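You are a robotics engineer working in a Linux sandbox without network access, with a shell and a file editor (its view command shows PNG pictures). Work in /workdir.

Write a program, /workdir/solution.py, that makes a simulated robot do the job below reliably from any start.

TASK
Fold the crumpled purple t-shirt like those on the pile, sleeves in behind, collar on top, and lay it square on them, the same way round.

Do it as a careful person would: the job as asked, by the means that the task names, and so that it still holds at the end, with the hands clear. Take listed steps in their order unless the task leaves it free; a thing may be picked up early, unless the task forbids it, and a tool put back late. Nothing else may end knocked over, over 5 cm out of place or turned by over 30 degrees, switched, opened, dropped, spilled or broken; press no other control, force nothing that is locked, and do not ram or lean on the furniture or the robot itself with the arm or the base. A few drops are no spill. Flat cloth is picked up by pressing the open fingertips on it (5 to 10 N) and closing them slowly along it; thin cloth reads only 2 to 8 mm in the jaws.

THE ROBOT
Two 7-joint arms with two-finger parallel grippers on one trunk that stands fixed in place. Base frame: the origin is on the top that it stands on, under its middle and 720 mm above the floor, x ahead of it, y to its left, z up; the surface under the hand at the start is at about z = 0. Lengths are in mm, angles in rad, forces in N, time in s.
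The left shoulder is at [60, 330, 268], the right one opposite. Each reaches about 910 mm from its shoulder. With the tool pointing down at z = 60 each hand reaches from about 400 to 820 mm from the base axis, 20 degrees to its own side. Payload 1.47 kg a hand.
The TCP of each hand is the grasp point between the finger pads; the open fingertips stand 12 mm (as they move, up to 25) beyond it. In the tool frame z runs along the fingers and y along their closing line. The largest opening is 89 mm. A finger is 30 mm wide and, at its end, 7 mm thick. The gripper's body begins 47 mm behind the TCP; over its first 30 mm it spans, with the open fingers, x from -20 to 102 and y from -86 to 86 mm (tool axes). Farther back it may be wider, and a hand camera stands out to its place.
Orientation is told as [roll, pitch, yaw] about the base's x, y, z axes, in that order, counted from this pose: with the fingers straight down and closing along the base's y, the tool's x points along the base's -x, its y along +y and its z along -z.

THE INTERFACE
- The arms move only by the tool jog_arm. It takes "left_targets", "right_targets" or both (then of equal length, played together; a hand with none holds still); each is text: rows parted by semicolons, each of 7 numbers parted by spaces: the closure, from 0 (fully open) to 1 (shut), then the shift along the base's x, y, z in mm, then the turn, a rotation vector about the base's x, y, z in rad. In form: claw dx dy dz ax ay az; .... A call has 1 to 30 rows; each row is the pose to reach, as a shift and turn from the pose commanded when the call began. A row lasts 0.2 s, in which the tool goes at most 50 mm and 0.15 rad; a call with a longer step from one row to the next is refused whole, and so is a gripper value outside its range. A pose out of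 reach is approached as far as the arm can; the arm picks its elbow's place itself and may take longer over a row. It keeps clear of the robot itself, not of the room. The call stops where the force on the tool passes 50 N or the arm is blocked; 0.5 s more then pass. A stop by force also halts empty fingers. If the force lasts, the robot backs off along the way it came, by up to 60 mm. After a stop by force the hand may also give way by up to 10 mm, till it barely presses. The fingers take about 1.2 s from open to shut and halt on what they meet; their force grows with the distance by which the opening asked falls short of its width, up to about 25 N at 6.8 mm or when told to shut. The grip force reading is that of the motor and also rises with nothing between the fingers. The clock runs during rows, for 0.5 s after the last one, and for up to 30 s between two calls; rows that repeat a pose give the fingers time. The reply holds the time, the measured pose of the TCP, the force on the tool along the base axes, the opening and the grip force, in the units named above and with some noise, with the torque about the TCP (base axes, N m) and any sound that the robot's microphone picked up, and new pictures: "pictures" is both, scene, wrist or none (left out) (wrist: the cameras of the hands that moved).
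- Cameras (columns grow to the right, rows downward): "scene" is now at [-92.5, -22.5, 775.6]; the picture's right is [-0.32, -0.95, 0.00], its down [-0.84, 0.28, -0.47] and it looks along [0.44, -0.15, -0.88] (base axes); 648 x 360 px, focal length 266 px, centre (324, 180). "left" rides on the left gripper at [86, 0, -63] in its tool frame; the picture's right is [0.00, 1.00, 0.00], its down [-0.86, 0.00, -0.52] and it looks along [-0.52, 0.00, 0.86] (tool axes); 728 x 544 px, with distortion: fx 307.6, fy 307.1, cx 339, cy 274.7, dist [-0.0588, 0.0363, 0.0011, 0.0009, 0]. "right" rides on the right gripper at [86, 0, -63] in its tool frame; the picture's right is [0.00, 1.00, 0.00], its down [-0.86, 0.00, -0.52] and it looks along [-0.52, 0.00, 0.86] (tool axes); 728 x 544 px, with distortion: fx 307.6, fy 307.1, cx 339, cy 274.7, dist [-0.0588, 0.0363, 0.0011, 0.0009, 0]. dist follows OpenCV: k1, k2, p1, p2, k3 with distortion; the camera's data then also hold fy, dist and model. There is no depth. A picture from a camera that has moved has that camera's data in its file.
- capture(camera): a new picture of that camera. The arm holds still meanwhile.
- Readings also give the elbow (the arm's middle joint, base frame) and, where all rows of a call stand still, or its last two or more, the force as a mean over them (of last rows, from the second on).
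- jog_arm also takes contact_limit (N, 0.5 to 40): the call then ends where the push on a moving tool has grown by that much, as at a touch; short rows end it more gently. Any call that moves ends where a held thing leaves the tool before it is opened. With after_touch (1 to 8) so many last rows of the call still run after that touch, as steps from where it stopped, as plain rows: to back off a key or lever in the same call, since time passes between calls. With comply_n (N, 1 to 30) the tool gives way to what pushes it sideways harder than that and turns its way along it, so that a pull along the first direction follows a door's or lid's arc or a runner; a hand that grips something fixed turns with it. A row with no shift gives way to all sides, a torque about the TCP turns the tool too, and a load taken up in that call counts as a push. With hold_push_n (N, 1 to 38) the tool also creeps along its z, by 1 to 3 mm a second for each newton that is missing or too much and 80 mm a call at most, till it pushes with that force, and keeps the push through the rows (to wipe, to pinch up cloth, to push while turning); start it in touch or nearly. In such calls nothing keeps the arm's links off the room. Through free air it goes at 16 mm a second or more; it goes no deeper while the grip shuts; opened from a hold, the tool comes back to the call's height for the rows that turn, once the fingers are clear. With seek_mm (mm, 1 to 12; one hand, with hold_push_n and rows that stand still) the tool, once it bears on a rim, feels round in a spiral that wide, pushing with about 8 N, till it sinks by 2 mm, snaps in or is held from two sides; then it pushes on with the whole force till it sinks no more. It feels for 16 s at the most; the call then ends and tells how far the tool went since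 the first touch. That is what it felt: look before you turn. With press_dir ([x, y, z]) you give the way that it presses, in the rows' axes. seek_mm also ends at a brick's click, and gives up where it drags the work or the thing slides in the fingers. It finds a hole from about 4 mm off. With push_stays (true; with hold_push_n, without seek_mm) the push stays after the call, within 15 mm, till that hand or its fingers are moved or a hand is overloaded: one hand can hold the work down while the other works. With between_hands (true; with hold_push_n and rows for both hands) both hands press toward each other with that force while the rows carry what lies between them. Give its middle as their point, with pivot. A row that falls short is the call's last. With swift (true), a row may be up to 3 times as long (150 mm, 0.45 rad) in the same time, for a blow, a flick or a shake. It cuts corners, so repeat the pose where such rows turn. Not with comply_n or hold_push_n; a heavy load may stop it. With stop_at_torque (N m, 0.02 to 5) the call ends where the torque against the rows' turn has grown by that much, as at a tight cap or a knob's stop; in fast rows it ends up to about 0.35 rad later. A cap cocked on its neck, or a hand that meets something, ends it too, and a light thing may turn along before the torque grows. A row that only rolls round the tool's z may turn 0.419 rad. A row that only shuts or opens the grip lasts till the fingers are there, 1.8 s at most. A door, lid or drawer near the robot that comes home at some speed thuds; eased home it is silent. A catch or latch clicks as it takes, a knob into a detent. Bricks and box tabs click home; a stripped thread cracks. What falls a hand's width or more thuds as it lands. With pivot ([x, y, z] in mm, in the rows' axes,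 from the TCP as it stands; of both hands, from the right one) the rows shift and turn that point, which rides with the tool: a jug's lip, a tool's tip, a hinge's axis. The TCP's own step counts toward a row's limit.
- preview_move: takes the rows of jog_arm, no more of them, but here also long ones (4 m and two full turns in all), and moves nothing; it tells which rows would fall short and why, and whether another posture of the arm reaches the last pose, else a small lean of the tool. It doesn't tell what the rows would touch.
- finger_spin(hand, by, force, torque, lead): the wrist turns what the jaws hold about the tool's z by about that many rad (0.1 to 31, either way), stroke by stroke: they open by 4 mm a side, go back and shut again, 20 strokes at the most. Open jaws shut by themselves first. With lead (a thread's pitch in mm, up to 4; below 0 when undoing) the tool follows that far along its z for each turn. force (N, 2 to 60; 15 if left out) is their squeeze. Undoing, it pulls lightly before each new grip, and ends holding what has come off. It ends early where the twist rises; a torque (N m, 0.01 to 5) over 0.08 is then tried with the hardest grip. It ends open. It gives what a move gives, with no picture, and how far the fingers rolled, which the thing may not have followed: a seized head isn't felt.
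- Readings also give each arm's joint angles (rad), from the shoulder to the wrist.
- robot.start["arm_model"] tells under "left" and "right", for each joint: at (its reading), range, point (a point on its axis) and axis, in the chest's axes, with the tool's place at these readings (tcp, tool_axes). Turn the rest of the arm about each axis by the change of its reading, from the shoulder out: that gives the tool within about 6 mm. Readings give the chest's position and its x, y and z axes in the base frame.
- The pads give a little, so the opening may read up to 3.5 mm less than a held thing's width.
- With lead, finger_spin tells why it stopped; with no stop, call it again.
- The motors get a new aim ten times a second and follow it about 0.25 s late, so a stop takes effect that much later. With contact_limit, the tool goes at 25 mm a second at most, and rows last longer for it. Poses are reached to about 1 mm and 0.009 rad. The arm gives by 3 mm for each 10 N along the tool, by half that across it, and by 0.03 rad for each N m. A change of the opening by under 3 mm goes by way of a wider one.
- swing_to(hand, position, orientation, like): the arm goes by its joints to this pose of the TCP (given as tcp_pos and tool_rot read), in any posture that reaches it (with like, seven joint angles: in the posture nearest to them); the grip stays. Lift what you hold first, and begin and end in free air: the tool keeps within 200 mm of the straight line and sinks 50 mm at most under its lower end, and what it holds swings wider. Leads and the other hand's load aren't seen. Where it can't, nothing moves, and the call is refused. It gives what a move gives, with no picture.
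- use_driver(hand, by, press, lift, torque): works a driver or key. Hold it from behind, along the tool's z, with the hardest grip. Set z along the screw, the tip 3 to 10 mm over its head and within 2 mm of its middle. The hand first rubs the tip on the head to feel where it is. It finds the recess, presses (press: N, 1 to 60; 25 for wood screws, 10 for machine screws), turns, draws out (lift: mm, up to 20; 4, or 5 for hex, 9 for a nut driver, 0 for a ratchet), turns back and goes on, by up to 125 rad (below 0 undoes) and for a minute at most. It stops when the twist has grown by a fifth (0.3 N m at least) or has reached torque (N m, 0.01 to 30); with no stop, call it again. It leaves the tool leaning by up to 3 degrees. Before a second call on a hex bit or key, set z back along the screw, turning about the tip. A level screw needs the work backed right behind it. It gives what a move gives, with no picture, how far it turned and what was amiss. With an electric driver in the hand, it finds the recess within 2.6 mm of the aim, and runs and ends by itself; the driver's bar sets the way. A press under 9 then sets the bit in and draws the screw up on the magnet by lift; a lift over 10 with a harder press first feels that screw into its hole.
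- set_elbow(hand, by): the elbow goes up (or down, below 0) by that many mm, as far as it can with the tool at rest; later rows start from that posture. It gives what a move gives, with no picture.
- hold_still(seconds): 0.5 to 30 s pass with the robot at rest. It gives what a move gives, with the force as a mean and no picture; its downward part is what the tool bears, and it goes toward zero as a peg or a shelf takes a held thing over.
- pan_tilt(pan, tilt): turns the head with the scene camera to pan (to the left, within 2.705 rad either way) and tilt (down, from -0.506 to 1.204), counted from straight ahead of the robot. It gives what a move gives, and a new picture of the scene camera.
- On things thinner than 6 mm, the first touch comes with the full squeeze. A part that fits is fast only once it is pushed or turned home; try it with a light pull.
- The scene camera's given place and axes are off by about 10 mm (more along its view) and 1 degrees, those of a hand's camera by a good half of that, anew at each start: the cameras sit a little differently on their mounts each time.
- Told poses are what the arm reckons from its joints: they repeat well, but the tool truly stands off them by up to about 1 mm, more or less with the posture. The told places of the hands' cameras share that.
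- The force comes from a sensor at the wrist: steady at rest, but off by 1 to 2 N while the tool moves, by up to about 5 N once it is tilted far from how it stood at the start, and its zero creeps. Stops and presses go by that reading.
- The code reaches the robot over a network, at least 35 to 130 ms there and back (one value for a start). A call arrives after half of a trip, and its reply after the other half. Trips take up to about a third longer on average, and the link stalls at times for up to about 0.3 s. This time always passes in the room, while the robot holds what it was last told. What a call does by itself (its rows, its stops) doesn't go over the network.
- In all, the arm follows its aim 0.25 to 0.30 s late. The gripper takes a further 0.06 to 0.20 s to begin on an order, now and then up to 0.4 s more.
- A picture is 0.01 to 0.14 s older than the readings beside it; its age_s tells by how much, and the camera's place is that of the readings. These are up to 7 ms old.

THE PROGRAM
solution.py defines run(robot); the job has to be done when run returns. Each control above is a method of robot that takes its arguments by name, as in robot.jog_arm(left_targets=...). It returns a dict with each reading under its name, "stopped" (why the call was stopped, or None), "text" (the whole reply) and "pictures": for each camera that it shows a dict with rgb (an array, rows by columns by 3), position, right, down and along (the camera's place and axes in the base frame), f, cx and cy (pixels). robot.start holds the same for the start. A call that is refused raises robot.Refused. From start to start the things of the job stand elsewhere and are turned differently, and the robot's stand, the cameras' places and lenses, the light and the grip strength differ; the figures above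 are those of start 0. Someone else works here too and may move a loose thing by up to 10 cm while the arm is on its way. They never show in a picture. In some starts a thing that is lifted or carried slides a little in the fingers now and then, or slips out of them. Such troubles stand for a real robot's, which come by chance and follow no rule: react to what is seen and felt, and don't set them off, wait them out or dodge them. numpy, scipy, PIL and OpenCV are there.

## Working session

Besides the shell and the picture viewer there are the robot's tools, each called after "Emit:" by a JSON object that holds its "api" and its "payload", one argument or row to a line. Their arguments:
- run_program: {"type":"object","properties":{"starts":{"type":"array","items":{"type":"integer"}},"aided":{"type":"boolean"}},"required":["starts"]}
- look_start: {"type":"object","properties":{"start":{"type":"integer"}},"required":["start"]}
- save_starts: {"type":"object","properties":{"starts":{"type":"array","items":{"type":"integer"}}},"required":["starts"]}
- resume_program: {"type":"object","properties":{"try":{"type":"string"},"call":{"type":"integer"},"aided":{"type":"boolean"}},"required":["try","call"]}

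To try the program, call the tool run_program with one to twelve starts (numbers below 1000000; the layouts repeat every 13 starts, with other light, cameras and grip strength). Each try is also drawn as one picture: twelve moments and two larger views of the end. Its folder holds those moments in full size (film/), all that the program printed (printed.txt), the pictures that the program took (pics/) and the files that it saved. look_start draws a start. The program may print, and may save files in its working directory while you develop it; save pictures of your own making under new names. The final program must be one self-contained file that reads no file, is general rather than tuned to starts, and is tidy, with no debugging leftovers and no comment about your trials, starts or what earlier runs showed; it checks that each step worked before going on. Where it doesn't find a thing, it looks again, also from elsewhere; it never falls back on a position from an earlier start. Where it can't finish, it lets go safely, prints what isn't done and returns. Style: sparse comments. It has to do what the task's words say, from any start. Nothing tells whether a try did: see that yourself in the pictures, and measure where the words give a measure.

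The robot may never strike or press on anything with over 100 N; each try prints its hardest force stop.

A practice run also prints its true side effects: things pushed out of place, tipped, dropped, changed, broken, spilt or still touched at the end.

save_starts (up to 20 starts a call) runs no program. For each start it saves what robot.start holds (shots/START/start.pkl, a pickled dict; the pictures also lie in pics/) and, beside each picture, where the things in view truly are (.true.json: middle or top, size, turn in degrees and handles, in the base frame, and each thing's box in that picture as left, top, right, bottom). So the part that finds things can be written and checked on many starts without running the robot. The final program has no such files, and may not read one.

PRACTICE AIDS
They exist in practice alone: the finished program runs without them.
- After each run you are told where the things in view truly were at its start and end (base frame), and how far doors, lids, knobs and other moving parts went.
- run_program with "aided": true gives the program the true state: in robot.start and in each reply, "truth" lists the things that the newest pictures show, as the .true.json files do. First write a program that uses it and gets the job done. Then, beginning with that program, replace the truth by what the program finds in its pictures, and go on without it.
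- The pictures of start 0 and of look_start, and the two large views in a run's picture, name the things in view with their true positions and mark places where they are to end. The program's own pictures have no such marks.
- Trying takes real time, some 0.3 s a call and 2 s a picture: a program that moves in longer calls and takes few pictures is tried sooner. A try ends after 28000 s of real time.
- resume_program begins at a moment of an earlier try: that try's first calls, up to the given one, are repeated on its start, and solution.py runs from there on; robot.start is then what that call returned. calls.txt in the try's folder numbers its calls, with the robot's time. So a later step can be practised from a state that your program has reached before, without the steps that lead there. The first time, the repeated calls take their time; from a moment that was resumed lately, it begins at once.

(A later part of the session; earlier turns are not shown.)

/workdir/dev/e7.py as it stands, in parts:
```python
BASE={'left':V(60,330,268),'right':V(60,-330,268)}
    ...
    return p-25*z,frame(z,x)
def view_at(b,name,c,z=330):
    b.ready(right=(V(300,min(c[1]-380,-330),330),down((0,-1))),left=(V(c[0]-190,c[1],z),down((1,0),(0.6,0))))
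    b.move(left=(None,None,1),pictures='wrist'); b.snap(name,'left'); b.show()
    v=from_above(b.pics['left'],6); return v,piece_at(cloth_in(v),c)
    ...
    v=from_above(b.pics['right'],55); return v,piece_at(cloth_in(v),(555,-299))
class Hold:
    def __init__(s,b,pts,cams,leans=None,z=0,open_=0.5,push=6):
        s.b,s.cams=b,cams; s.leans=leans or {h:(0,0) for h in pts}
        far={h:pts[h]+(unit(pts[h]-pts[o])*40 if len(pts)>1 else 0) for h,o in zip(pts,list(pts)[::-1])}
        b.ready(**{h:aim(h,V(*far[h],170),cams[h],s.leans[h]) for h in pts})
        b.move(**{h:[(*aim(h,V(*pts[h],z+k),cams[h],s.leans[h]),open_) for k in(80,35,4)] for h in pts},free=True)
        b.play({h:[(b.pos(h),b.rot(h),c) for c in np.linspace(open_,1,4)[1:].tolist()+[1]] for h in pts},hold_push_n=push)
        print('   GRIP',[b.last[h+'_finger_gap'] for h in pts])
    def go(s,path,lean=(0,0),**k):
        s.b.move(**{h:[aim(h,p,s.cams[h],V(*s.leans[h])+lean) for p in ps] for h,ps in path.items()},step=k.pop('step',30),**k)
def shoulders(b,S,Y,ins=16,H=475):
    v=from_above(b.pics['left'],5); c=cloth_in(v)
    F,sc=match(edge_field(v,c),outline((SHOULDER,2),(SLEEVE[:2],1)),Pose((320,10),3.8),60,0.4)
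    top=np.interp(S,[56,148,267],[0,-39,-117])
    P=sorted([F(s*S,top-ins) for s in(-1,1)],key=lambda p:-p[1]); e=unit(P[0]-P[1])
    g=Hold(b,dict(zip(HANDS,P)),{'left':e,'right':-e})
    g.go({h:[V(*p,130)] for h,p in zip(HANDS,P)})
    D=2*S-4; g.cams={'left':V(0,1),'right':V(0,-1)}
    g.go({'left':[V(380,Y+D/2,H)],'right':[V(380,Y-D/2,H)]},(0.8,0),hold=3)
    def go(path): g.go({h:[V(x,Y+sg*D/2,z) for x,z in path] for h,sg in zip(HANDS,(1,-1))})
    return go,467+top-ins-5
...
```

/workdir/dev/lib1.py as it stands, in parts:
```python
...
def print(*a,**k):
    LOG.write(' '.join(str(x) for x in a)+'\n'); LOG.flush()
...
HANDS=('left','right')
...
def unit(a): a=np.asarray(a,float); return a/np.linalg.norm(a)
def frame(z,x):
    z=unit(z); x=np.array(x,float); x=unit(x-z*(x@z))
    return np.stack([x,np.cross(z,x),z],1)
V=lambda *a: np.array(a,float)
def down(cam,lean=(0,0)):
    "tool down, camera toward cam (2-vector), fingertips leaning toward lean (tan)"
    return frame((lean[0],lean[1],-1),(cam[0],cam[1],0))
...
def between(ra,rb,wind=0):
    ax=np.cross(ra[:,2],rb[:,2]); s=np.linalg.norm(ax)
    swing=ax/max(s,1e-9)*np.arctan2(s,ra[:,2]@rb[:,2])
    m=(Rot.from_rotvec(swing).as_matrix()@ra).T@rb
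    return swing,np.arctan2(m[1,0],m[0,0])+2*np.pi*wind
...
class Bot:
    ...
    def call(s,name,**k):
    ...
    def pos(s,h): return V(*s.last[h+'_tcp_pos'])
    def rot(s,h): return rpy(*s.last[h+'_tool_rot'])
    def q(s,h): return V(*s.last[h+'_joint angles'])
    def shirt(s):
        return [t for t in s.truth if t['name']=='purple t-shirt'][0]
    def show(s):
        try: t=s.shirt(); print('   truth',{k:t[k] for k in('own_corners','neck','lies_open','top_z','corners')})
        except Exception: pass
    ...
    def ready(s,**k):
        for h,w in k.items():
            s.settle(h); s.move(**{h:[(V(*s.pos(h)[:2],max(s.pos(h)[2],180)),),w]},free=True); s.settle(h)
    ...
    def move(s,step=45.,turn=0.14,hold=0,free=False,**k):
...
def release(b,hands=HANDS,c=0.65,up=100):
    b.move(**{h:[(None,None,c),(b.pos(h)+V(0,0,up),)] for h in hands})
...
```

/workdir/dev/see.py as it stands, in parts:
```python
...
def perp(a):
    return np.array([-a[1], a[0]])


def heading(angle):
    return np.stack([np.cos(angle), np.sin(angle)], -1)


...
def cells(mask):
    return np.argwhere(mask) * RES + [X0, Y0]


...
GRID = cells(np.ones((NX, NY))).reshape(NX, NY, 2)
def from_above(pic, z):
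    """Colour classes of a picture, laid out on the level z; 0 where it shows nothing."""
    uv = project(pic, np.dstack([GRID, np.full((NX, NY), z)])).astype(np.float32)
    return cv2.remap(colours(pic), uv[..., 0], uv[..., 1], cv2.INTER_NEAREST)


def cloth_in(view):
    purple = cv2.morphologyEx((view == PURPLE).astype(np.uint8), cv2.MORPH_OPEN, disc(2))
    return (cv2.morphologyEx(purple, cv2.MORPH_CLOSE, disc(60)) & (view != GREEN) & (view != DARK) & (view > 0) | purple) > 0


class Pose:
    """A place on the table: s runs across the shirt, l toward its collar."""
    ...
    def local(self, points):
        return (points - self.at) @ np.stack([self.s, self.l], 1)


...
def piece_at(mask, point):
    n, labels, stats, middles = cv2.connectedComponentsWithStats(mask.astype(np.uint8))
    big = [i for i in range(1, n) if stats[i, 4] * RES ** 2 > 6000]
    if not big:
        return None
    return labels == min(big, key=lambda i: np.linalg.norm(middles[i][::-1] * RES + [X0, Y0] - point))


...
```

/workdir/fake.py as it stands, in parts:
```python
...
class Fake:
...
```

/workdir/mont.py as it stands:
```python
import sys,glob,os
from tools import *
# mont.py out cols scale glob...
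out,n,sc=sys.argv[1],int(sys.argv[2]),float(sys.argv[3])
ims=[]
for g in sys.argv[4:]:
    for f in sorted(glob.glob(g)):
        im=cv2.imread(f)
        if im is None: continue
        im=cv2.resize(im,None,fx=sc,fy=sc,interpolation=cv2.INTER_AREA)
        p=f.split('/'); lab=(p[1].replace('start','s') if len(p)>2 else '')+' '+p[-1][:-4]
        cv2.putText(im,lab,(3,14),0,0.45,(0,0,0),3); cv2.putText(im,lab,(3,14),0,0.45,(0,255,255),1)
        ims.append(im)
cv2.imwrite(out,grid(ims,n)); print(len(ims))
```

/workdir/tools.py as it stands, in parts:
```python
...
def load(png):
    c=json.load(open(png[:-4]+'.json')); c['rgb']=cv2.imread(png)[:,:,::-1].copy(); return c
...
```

View /workdir/v/m.png

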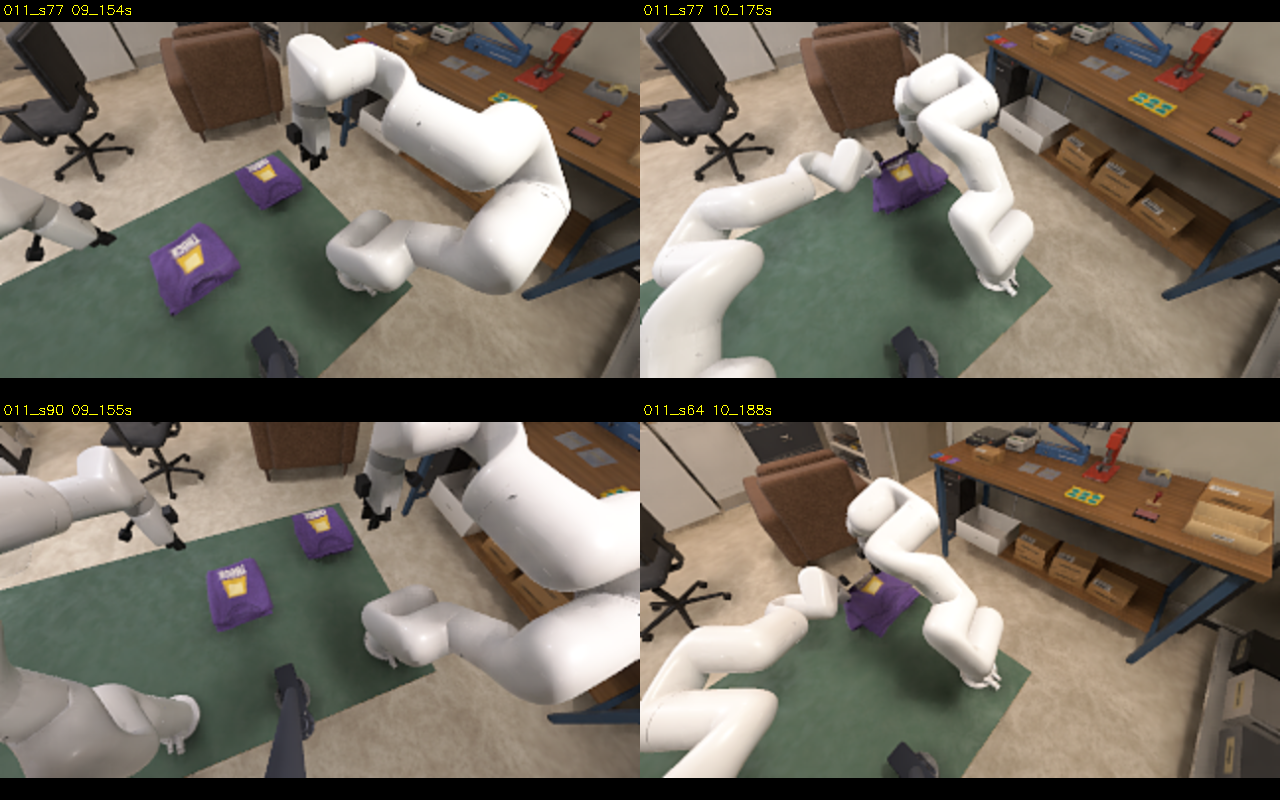

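```bash
cd /workdir; python mont.py v/m2.png 2 1.0 'runs/012_start7/pics/000_scene.png' 'runs/012_start7/pics/000_left.png'
```

```text
2
```

View /workdir/v/m2.png

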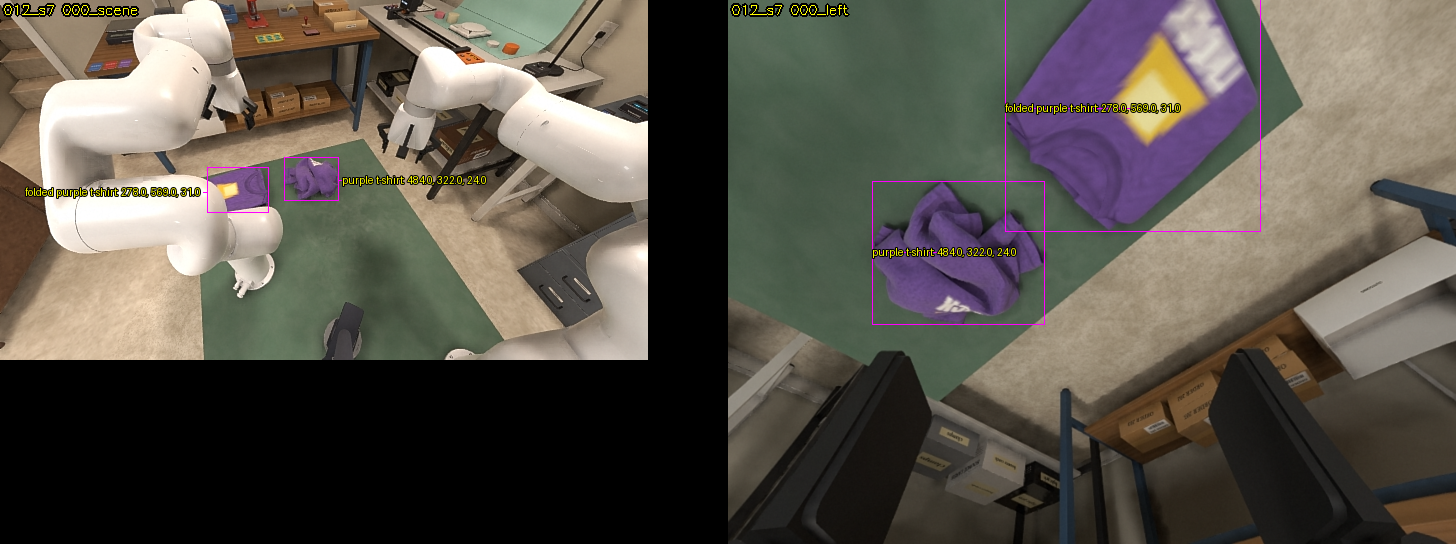

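```bash
cd /workdir; python - <<'E'
s=open('dev/e7.py').read()
head=s[:s.index("def view_at")]+s[s.index("class Hold"):s.index("def shoulders")]
open('dev/e8.py','w').write(head+'''
def piles(b): return [(t['centre'],t['yaw']) for t in b.truth if t['name'].startswith('folded')]
def push(b,at,d,half,dist,lean=0,z=18):
    p=at-d*(half+15); R=down(-d,d*lean)
    b.ready(left=(V(*(p-d*25),160),R))
    b.move(left=[(None,None,0),(V(*(p-d*25),z),)])
    b.move(left=(V(*(p+d*dist/2),z),),step=15); b.move(left=(V(*(p+d*dist),z),),step=15)
    b.move(left=[(V(*(p+d*(dist-15)),z),),(V(*(p+d*(dist-15)),250),)],pictures='both'); print('PILE',piles(b),'want',at+d*dist)
def pushes(b,k):
    b.ready(right=(V(350,-200,300),down((1,0))))
    t=b.shirt(); c=V(*t['own_corners'][3][:2]); P=V(278,569); cdir=heading(np.radians(-44)); n=perp(cdir)
    g=Hold(b,{'left':c+unit(V(*t['centre'][:2])-c)*12},{'left':V(1,0)})
    g.go({'left':[V(450,400,500),V(330,0,500),V(330,0,100)]}); release(b,['left'])
    lean=[0,0.2][k%2]
    push(b,P,cdir,122,260,lean); push(b,P+cdir*260,-n,107,150,lean); b.snap('a','scene')
    push(b,P+cdir*260-n*150,n,107,150,lean); push(b,P+cdir*260,-cdir,122,260,lean); b.snap('b','scene','left')
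def peer(b,h,c,name,z=300):
    r=unit(V(*c)-BASE[h][:2]); b.ready(**{h:(V(*(c-r*110),z),down(r,r*0.6))})
    b.move(**{h:(None,None,1)},pictures='wrist'); b.snap(name,h); b.show()
    v=from_above(b.pics[h],6); P=Pose((555,-299),np.pi).local(GRID)
    return v,piece_at(cloth_in(v)&~((np.abs(P[...,0])<135)&(np.abs(P[...,1])<150)),c)
def single(b,h,p,lean=1.4):
    r=unit(p[:2]-BASE[h][:2]); z=V(*(r*np.sin(lean)),-np.cos(lean)); sw,_=between(b.rot(h),frame(z,(0,0,1)))
    return p-25*z,Rot.from_rotvec(sw).as_matrix()@b.rot(h)
def grab(b,h,p,out,across):
    cam=perp(out) if not across else out
    r=unit(p-BASE[h][:2]); cam=cam if cam@r>0 else -cam
    return Hold(b,{h:p},{h:cam},open_=0.5)
def trails(b,k):
    b.ready(left=(V(330,380,330),down((0,1))))
    v,c=peer(b,'right',V(300,-276),'a'); P=cells(c); m=P.mean(0)
    out=heading(np.radians([-30,-30,30,90,140,200,250,0,60][k])); p=P[(P@out).argmax()]; p=P[P@out>p@out-14].mean(0)-out*6
    h,o='right','left'; grab(b,h,p,out,k%2)
    for it in range(3):
        sg=1 if h=='right' else -1
        b.ready(**{o:(V(330,60+sg*450,300),down((0,sg)))}) if it==0 else None
        b.move(**{h:[single(b,h,V(*b.pos(h)[:2],300),0.6),single(b,h,V(380,60+sg*200,600))]},step=35,hold=3); b.show()
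        b.move(**{h:[single(b,h,V(380,60-sg*60,400),1.1),single(b,h,V(380,60-sg*300,200),0.7)]},step=30)
        v,c=peer(b,o,V(380,60+sg*120),f't{it}'); P=cells(c); out=V(0,sg)
        tip=P[(P@out).argmax()]; p=P[P@out>tip@out-14].mean(0)-out*6
        H=b.pos(h)+25*b.rot(h)[:,2]; print('TIP',tip,p,'dist',np.linalg.norm(H-V(*tip,0)).round(),[np.linalg.norm(V(*q[:2])-tip).round() for q in b.shirt()['own_corners']])
        grab(b,o,p,out,k%2)
        if np.linalg.norm(H-V(*tip,0))>500 and it>=(k==1): break
        b.move(**{o:single(b,o,V(*p,150),0.3)}); b.move(**{h:(None,None,0.3)}); b.move(**{h:single(b,h,V(330,60-sg*450,330),0.3)}); h,o=o,h
    def both(x,z,D): b.move(**{hh:single(b,hh,V(x,100+s*D/2,z),0.6) for hh,s in zip(HANDS,(1,-1))},step=35,hold=2)
    both(250,410,480)
    for D in range(500,570,12):
        both(250,410,D); f=(b.last['right_wrist_force'][1]-b.last['left_wrist_force'][1])/2; print('PULL',D,round(f,1))
        if f>1.3: break
    b.call('pan_tilt',pan=0.2,tilt=0.95); b.snap('u_hang','scene')
    both(220,360,D); both(260,310,D); both(590,20,D); release(b,c=0.5)
    b.ready(right=(V(300,-330,330),down((0,-1)))); peer(b,'left',V(400,100),'v',380)
def run(robot):
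    n=int(os.getcwd().split('start')[-1]); b=Bot(robot)
    try: (pushes if n%13==7 else trails)(b,n//13)
    except Exception as e:
        import traceback; print(traceback.format_exc())
''')
E
cat dev/lib1.py dev/see.py dev/e8.py > solution.py
cat > dry8.py <<'E'
from fake import *
import tools
for n in (7,12,25,38):
    os.makedirs(f'/tmp/d/start{n}',exist_ok=True); os.chdir(f'/tmp/d/start{n}')
    g=runpy.run_path('/workdir/solution.py')
    def T(m): return [{'name':'purple t-shirt','centre':[484,322,24],'corners':[],'top_z':0,'lies_open':0,'own_corners':[[483,454,1]]*4,'neck':[0,0,0]}]
    def snap(s,name,*c):
        p=tools.load(f'/workdir/runs/010_start12/d_done_left.png')
        p['position']=np.array(p['position'])+([-150,-350,0] if name=='a' else [0,80,0] if c[0]=='left' else [0,-80,0])
        s.pics[c[0]]=p
    g['Bot'].snap=snap
    g['run'](Fake(n%13,T)); g['LOG'].close()
    print(n,[l.strip()[:110] for l in open('log.txt') if '!!' in l or 'Error' in l][:5])
E
python dry8.py
```

```text
7 []
12 ['!! predicted short right 0 4.6 [0.63, 0.47, -0.22, 2.08, 2.29, -0.0, -2.53]', '!! predicted short right 1 3.8 [-0.3, 0.37, 0.81, 2.02, 2.16, -0.41, -2.61]']
25 ['!! predicted short left 1 14.3 [-0.01, -1.23, -0.18, 3.16, -0.31, 0.5, -1.19]', '!! predicted short left 0 23.2 [-0.46, 0.45, 0.5, 2.47, 0.6, -0.41, -1.97]', '!! predicted short right 0 11.8 [0.59, 0.48, -0.46, 2.39, -0.65, -0.38, -0.55]', '!! predicted short left 1 4.7 [0.25, 0.09, -0.23, 2.5, 0.61, -0.07, -1.87]']
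38 ['!! predicted short right 0 27.9 [0.57, 0.47, -0.42, 2.4, -0.61, -0.37, 2.28]']
```

```bash
cd /workdir && ls && ls dev runs && cat dev/lib1.py
```

```text
dev
dry5.py
dry7.py
dry8.py
fake.py
mont.py
pics
runs
shots
solution.py
start0
summ.sh
t1.py
tools.py
tsee.py
tv.py
v
dev:
e1.py
e2.py
e3.py
e4.py
e5.py
e6.py
e7.py
e8.py
kin.py
lib0.py
lib1.py
pre.py
see.py

runs:
002_start0
003_start0
003_start1
003_start4
003_start6
004_start12
004_start17
004_start25
004_start38
004_start4
004_start51
005_start103
005_start116
005_start12
005_start129
005_start25
005_start38
005_start51
005_start64
005_start77
005_start90
006_start17
006_start4
007_start17
007_start30
007_start4
008_start103
008_start116
008_start12
008_start25
008_start38
008_start51
008_start64
008_start77
008_start90
009_start103
009_start116
009_start12
009_start25
009_start38
009_start51
009_start64
009_start77
009_start90
010_start103
010_start116
010_start12
010_start25
010_start38
010_start51
010_start64
010_start77
010_start90
011_start103
011_start116
011_start12
011_start129
011_start142
011_start25
011_start38
011_start51
011_start64
011_start77
011_start90
012_start7
import numpy as np, time, os, re, cv2, json
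from scipy.spatial.transform import Rotation as Rot
LOG=open('log.txt','w')
def print(*a,**k):
    LOG.write(' '.join(str(x) for x in a)+'\n'); LOG.flush()
np.set_printoptions(precision=1,suppress=True,linewidth=160)
HANDS=('left','right')
R0=np.diag([-1.,1,-1])
def rpy(r,p,y): return Rot.from_euler('xyz',[r,p,y]).as_matrix()@R0
def unit(a): a=np.asarray(a,float); return a/np.linalg.norm(a)
def frame(z,x):
    z=unit(z); x=np.array(x,float); x=unit(x-z*(x@z))
    return np.stack([x,np.cross(z,x),z],1)
V=lambda *a: np.array(a,float)
def down(cam,lean=(0,0)):
    "tool down, camera toward cam (2-vector), fingertips leaning toward lean (tan)"
    return frame((lean[0],lean[1],-1),(cam[0],cam[1],0))
def cross(a, b):
    return np.stack([a[..., 1] * b[..., 2] - a[..., 2] * b[..., 1], a[..., 2] * b[..., 0] - a[..., 0] * b[..., 2],
                     a[..., 0] * b[..., 1] - a[..., 1] * b[..., 0]], -1)


def skew(a):
    return np.array([[0, -a[2], a[1]], [a[2], 0, -a[0]], [-a[1], a[0], 0]])


class Chain:
    """Kinematics of one arm, for many postures at once."""

    def __init__(self, model, chest):
        self.at = np.array(model['at'])
        self.low, self.high = np.array(model['range']).T
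        self.point = np.array(model['point']) + chest
        self.axis = np.array([a / np.linalg.norm(a) for a in np.array(model['axis'])])
        self.tcp = np.array(model['tcp']) + chest
        self.tool = Rot.from_matrix(np.array(model['tool_axes']).T).as_matrix()
        self.k = np.array([skew(a) for a in self.axis])

    def forward(self, q):
        d = (q - self.at)[..., None, None]
        turns = np.eye(3) + np.sin(d) * self.k + (1 - np.cos(d)) * (self.k @ self.k)
        rot, at = np.broadcast_to(np.eye(3), (len(q), 3, 3)), np.zeros((len(q), 3))
        points, axes, last = [], [], np.zeros(3)
        for j in range(7):
            at = at + rot @ (self.point[j] - last)
            last = self.point[j]
            points.append(at)
            axes.append(rot @ self.axis[j])
            rot = rot @ turns[:, j]
        return at + rot @ (self.tcp - last), rot @ self.tool, np.stack(points, 1), np.stack(axes, 1)

    def solve(self, q, pos, rot, steps=3, w=np.ones(7), rest=None, pull=0):
        for _ in range(steps):
            p, r, points, axes = self.forward(q)
            err = np.concatenate([(pos - p) / 300, Rot.from_matrix(rot @ r.transpose(0, 2, 1)).as_rotvec()], 1)
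            jac = np.concatenate([cross(axes, p[:, None] - points) / 300, axes], 2)
            inv = (jac*w[:,None]) @ np.linalg.inv(jac.transpose(0, 2, 1) @ (jac*w[:,None]) + 1e-3 * np.eye(6))
            dq = (inv @ err[..., None])[..., 0]
            if pull:
                z=(rest(q) if callable(rest) else rest-q)*pull
                dq=dq+z-(inv@(jac.transpose(0,2,1)@z[...,None]))[...,0]
            q = np.clip(q + dq / np.maximum(1, np.abs(dq).max(1, keepdims=True) / 0.4), self.low, self.high)
        return q

def between(ra,rb,wind=0):
    ax=np.cross(ra[:,2],rb[:,2]); s=np.linalg.norm(ax)
    swing=ax/max(s,1e-9)*np.arctan2(s,ra[:,2]@rb[:,2])
    m=(Rot.from_rotvec(swing).as_matrix()@ra).T@rb
    return swing,np.arctan2(m[1,0],m[0,0])+2*np.pi*wind
class Short(Exception): pass
class Bot:
    def __init__(s,robot):
        s.r=robot; s.last=robot.start; s.t0=time.time()
        s.claw={h:(0. if robot.start[h+'_finger_gap']>80 else 1. if robot.start[h+'_finger_gap']<20 else 1-robot.start[h+'_finger_gap']/89) for h in HANDS}
        s.pics=dict(robot.start.get('pictures',{})); s.truth=robot.start.get('truth'); s.n=0
        am=robot.start.get('arm_model')
        if am is None:
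            import pickle; am=pickle.load(open('/workdir/shots/12/start.pkl','rb'))['arm_model']
        s.chain={h:Chain(am[h],V(*robot.start['chest position'])) for h in HANDS}
    def call(s,name,**k):
        t=time.time(); r=getattr(s.r,name)(**k); s.n+=1
        if 'left_tcp_pos' in r: s.last=r
        s.pics.update(r.get('pictures') or {})
        if r.get('truth'): s.truth=r['truth']
        l=s.last
        print(f"#{s.n} {name} real {time.time()-t:.0f} t={l['time']}",*[f"{h[0].upper()} {l[h+'_tcp_pos']} g{l[h+'_finger_gap']} F{l[h+'_wrist_force']}" for h in HANDS],r.get('stopped') or '')
        extra=[x for x in r['text'].split('\n') if not re.match(r'(time|(left|right)_(tcp|tool|wrist|ft|finger|grip|joint|elbow|mean)|chest|head pan|stopped in|(left|right) joints allow)',x)]
        if extra: print('   >>',' | '.join(extra))
        return r
    def snap(s,name,*cams):
        for c in cams:
            p=s.pics[c]; cv2.imwrite(f'{name}_{c}.png',p['rgb'][:,:,::-1]); json.dump({k:np.asarray(v).tolist() for k,v in p.items() if k!='rgb'},open(f'{name}_{c}.json','w'))
    def pos(s,h): return V(*s.last[h+'_tcp_pos'])
    def rot(s,h): return rpy(*s.last[h+'_tool_rot'])
    def q(s,h): return V(*s.last[h+'_joint angles'])
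    def shirt(s):
        return [t for t in s.truth if t['name']=='purple t-shirt'][0]
    def show(s):
        try: t=s.shirt(); print('   truth',{k:t[k] for k in('own_corners','neck','lies_open','top_z','corners')})
        except Exception: pass
    def track(s,h,q,rows):
        q=q[None]; worst=0
        for p,r,_ in rows:
            q=s.chain[h].solve(q,p[None],r[None],2)
            a,b,_,_=s.chain[h].forward(q)
            worst=max(worst,np.linalg.norm(a[0]-p)+100*np.linalg.norm(b[0]-r))
        return q[0],worst
    def posture(s,h,p,r,q3=0):
        c=s.chain[h]; w=p-r[:,2]*230-c.point[0]; az=np.arctan2(w[1],w[0])*c.axis[0][2]
        lo,hi=c.low.copy(),c.high.copy(); c.low[6],c.high[6]=-99,99
        q=c.solve(V(az,0,q3,1.4,0,1.2,0)[None],p[None],r[None],30,w=V(1,1,0,1,1,1,1))[0]
        c.low,c.high=lo,hi; q[6]=(q[6]+np.pi)%(2*np.pi)-np.pi
        return q
    def settle(s,h):
        p,r=s.pos(h),s.rot(h); q=s.posture(h,p,r)
        if np.abs(q-s.q(h))[:4].max()>0.35:
            try: s.call('swing_to',hand=h,position=p.tolist(),orientation=Rot.from_matrix(r@R0).as_euler('xyz').tolist(),like=q.tolist())
            except s.r.Refused as e: print('   !! refused',e,q.round(2).tolist(),s.q(h).round(2).tolist())
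    def ready(s,**k):
        for h,w in k.items():
            s.settle(h); s.move(**{h:[(V(*s.pos(h)[:2],max(s.pos(h)[2],180)),),w]},free=True); s.settle(h)
    def leg(s,a,b,n,wind):
        sw,tw=between(a[1],b[1],wind)
        return [(a[0]+(b[0]-a[0])*t,Rot.from_rotvec(sw*t).as_matrix()@a[1]@Rot.from_rotvec([0,0,tw*t]).as_matrix(),b[2]) for t in np.arange(1,n+1)/n]
    def move(s,step=45.,turn=0.14,hold=0,free=False,**k):
        paths={h:k.pop(h) for h in HANDS if h in k}
        paths={h:(p if isinstance(p,list) else [p]) for h,p in paths.items()}
        cur={h:(s.pos(h),s.rot(h),s.claw[h]) for h in paths}; q={h:s.q(h) for h in paths}
        seq={h:[] for h in paths}
        def count(a,b,wind):
            sw,tw=between(a[1],b[1],wind)
            return int(max(1,np.ceil(np.linalg.norm(b[0]-a[0])/step),np.ceil(np.hypot(np.linalg.norm(sw),tw)/turn)))
        for i in range(max(len(p) for p in paths.values())):
            goal={}; wind={}
            for h,p in paths.items():
                w=p[min(i,len(p)-1)]; w=tuple(w)+(None,)*(3-len(w))
                goal[h]=tuple(c if a is None else a for a,c in zip(w,cur[h]))
                best=None
                for wd in ((0,-np.sign(between(cur[h][1],goal[h][1])[1])) if free else (0,)):
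                    qq,e=s.track(h,q[h],s.leg(cur[h],goal[h],count(cur[h],goal[h],wd),wd))
                    if best is None or e<best[0]: best=(e,wd,qq)
                    if e<3: break
                e,wind[h],q[h]=best
                if e>3: print('   !! predicted short',h,i,round(e,1),q[h].round(2).tolist())
            n=max(count(cur[h],goal[h],wind[h]) for h in paths)
            for h in paths: seq[h]+=s.leg(cur[h],goal[h],n,wind[h]); cur[h]=goal[h]
        for h in paths: seq[h]+=[seq[h][-1]]*hold
        return s.play(seq,**k)
    def play(s,seq,pictures=None,**k):
        base={h:(s.pos(h),s.rot(h)) for h in seq}
        N=len(next(iter(seq.values())))
        for i in range(0,N,30):
            a={}
            for h in seq:
                p0,r0=base[h]; part=seq[h][i:i+30]
                a[h+'_targets']=';'.join(' '.join(f'{v:.4f}' for v in [c,*(p-p0),*Rot.from_matrix(r@r0.T).as_rotvec()]) for p,r,c in part)
                base[h]=part[-1][:2]; s.claw[h]=part[-1][2]
            if pictures and i+30>=N: a['pictures']=pictures
            r=s.call('jog_arm',**a,**k)
            if r['stopped']: break
            for h in seq:
                if not k and np.linalg.norm(s.pos(h)-base[h][0])+100*np.linalg.norm(s.rot(h)-base[h][1])>25:
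                    print('   !! short',h,base[h][0],s.q(h).round(2).tolist()); raise Short
        return r
def pinch(b,pts,open_=0.5,push=6,z=0):
    b.move(**{h:[(V(p[0],p[1],z+110),R,open_),(V(p[0],p[1],z+60),),(V(p[0],p[1],z+29),)] for h,(p,R) in pts.items()},free=True)
    b.play({h:[(b.pos(h),b.rot(h),c) for c in np.linspace(open_,1,4)[1:].tolist()+[1]] for h in pts},hold_push_n=push)
def release(b,hands=HANDS,c=0.65,up=100):
    b.move(**{h:[(None,None,c),(b.pos(h)+V(0,0,up),)] for h in hands})
def yaw(a): return rpy(0,0,np.radians(a))
def look(b,name,c,z=330):
    b.ready(right=(V(330,min(c[1]-380,-300),330),down((0,-1))),left=(V(c[0]-130,c[1],z),down((1,0),(0.6,0))))
    b.move(left=(None,None,1),pictures='wrist')
    b.snap(name,'left'); b.show()
def prefix(b,Y=150):
    t=b.shirt(); c=V(*t['own_corners'][3]); m=V(*t['centre'])
    d=(m-c)*[1,1,0]; d/=np.linalg.norm(d)
    p=c+d*5
    b.move(left=(V(400,300,400),rpy(0,0,0)),free=True)
    pinch(b,{'right':(p,rpy(0,0,0))},0.6)
    side=frame((0,-1,-0.15),(0,0,1))
    b.move(right=[(V(p[0],p[1],300),),(V(400,0,760),frame((0.8,0.5,-0.3),(0,0,-1)))],left=(V(400,220,260),side,0),step=35,hold=5,pictures='wrist',free=True); b.show()
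    q=V(*b.shirt()['own_corners'][1])
    b.move(left=[(q+V(0,90,15),),(q+V(0,0,15),)],step=35)
    b.move(left=(None,None,1))
    D=545
    RL=frame((0,-0.5,-0.86),(-1,0,0)); RR=frame((0,0.5,-0.86),(-1,0,0))
    Hh=365; x0=200
    b.move(left=[(V(400,Y+150,380),frame((0,-1,-1),(0,-1,1))),(V(x0,Y+D/2,420),RL)],right=[(V(400,Y-120,620),None),(V(x0,Y-D/2,420),RR)],step=40)
    b.move(left=[(V(x0+30,Y+D/2,Hh-40),),(V(x0+Hh+20,Y+D/2,45),)],right=[(V(x0+30,Y-D/2,Hh-40),),(V(x0+Hh+20,Y-D/2,45),)],step=35)
    release(b,c=0.5)
    look(b,'a_diag',(420,Y))
def shirt_frame(b):
    t=b.shirt(); N=V(*t['neck'][:2]); H=V(*t['own_corners'][1][:2]); B=V(*t['own_corners'][2][:2])
    M=np.array([[0,-15],[-172,-467],[-267,-117.]]); P=np.array([N,H,B])
    A=(P-P.mean(0)).T@(M-M.mean(0)); U,_,W=np.linalg.svd(A); R=U@W
    o=N-R@M[0]
    return o,R
def flat_frame(b):
    t=b.shirt(); P=np.array([t['neck'][:2]]+[c[:2] for c in t['own_corners'][:2]])
    M=np.array([[0,-15],[172,-467],[-172,-467.]])
    A=(P-P.mean(0)).T@(M-M.mean(0))
    l=unit(P[0]-(P[1]+P[2])/2); s=V(-l[1],l[0])
    return (P[1]+P[2])/2+l*467,np.stack([s,l],1)
```

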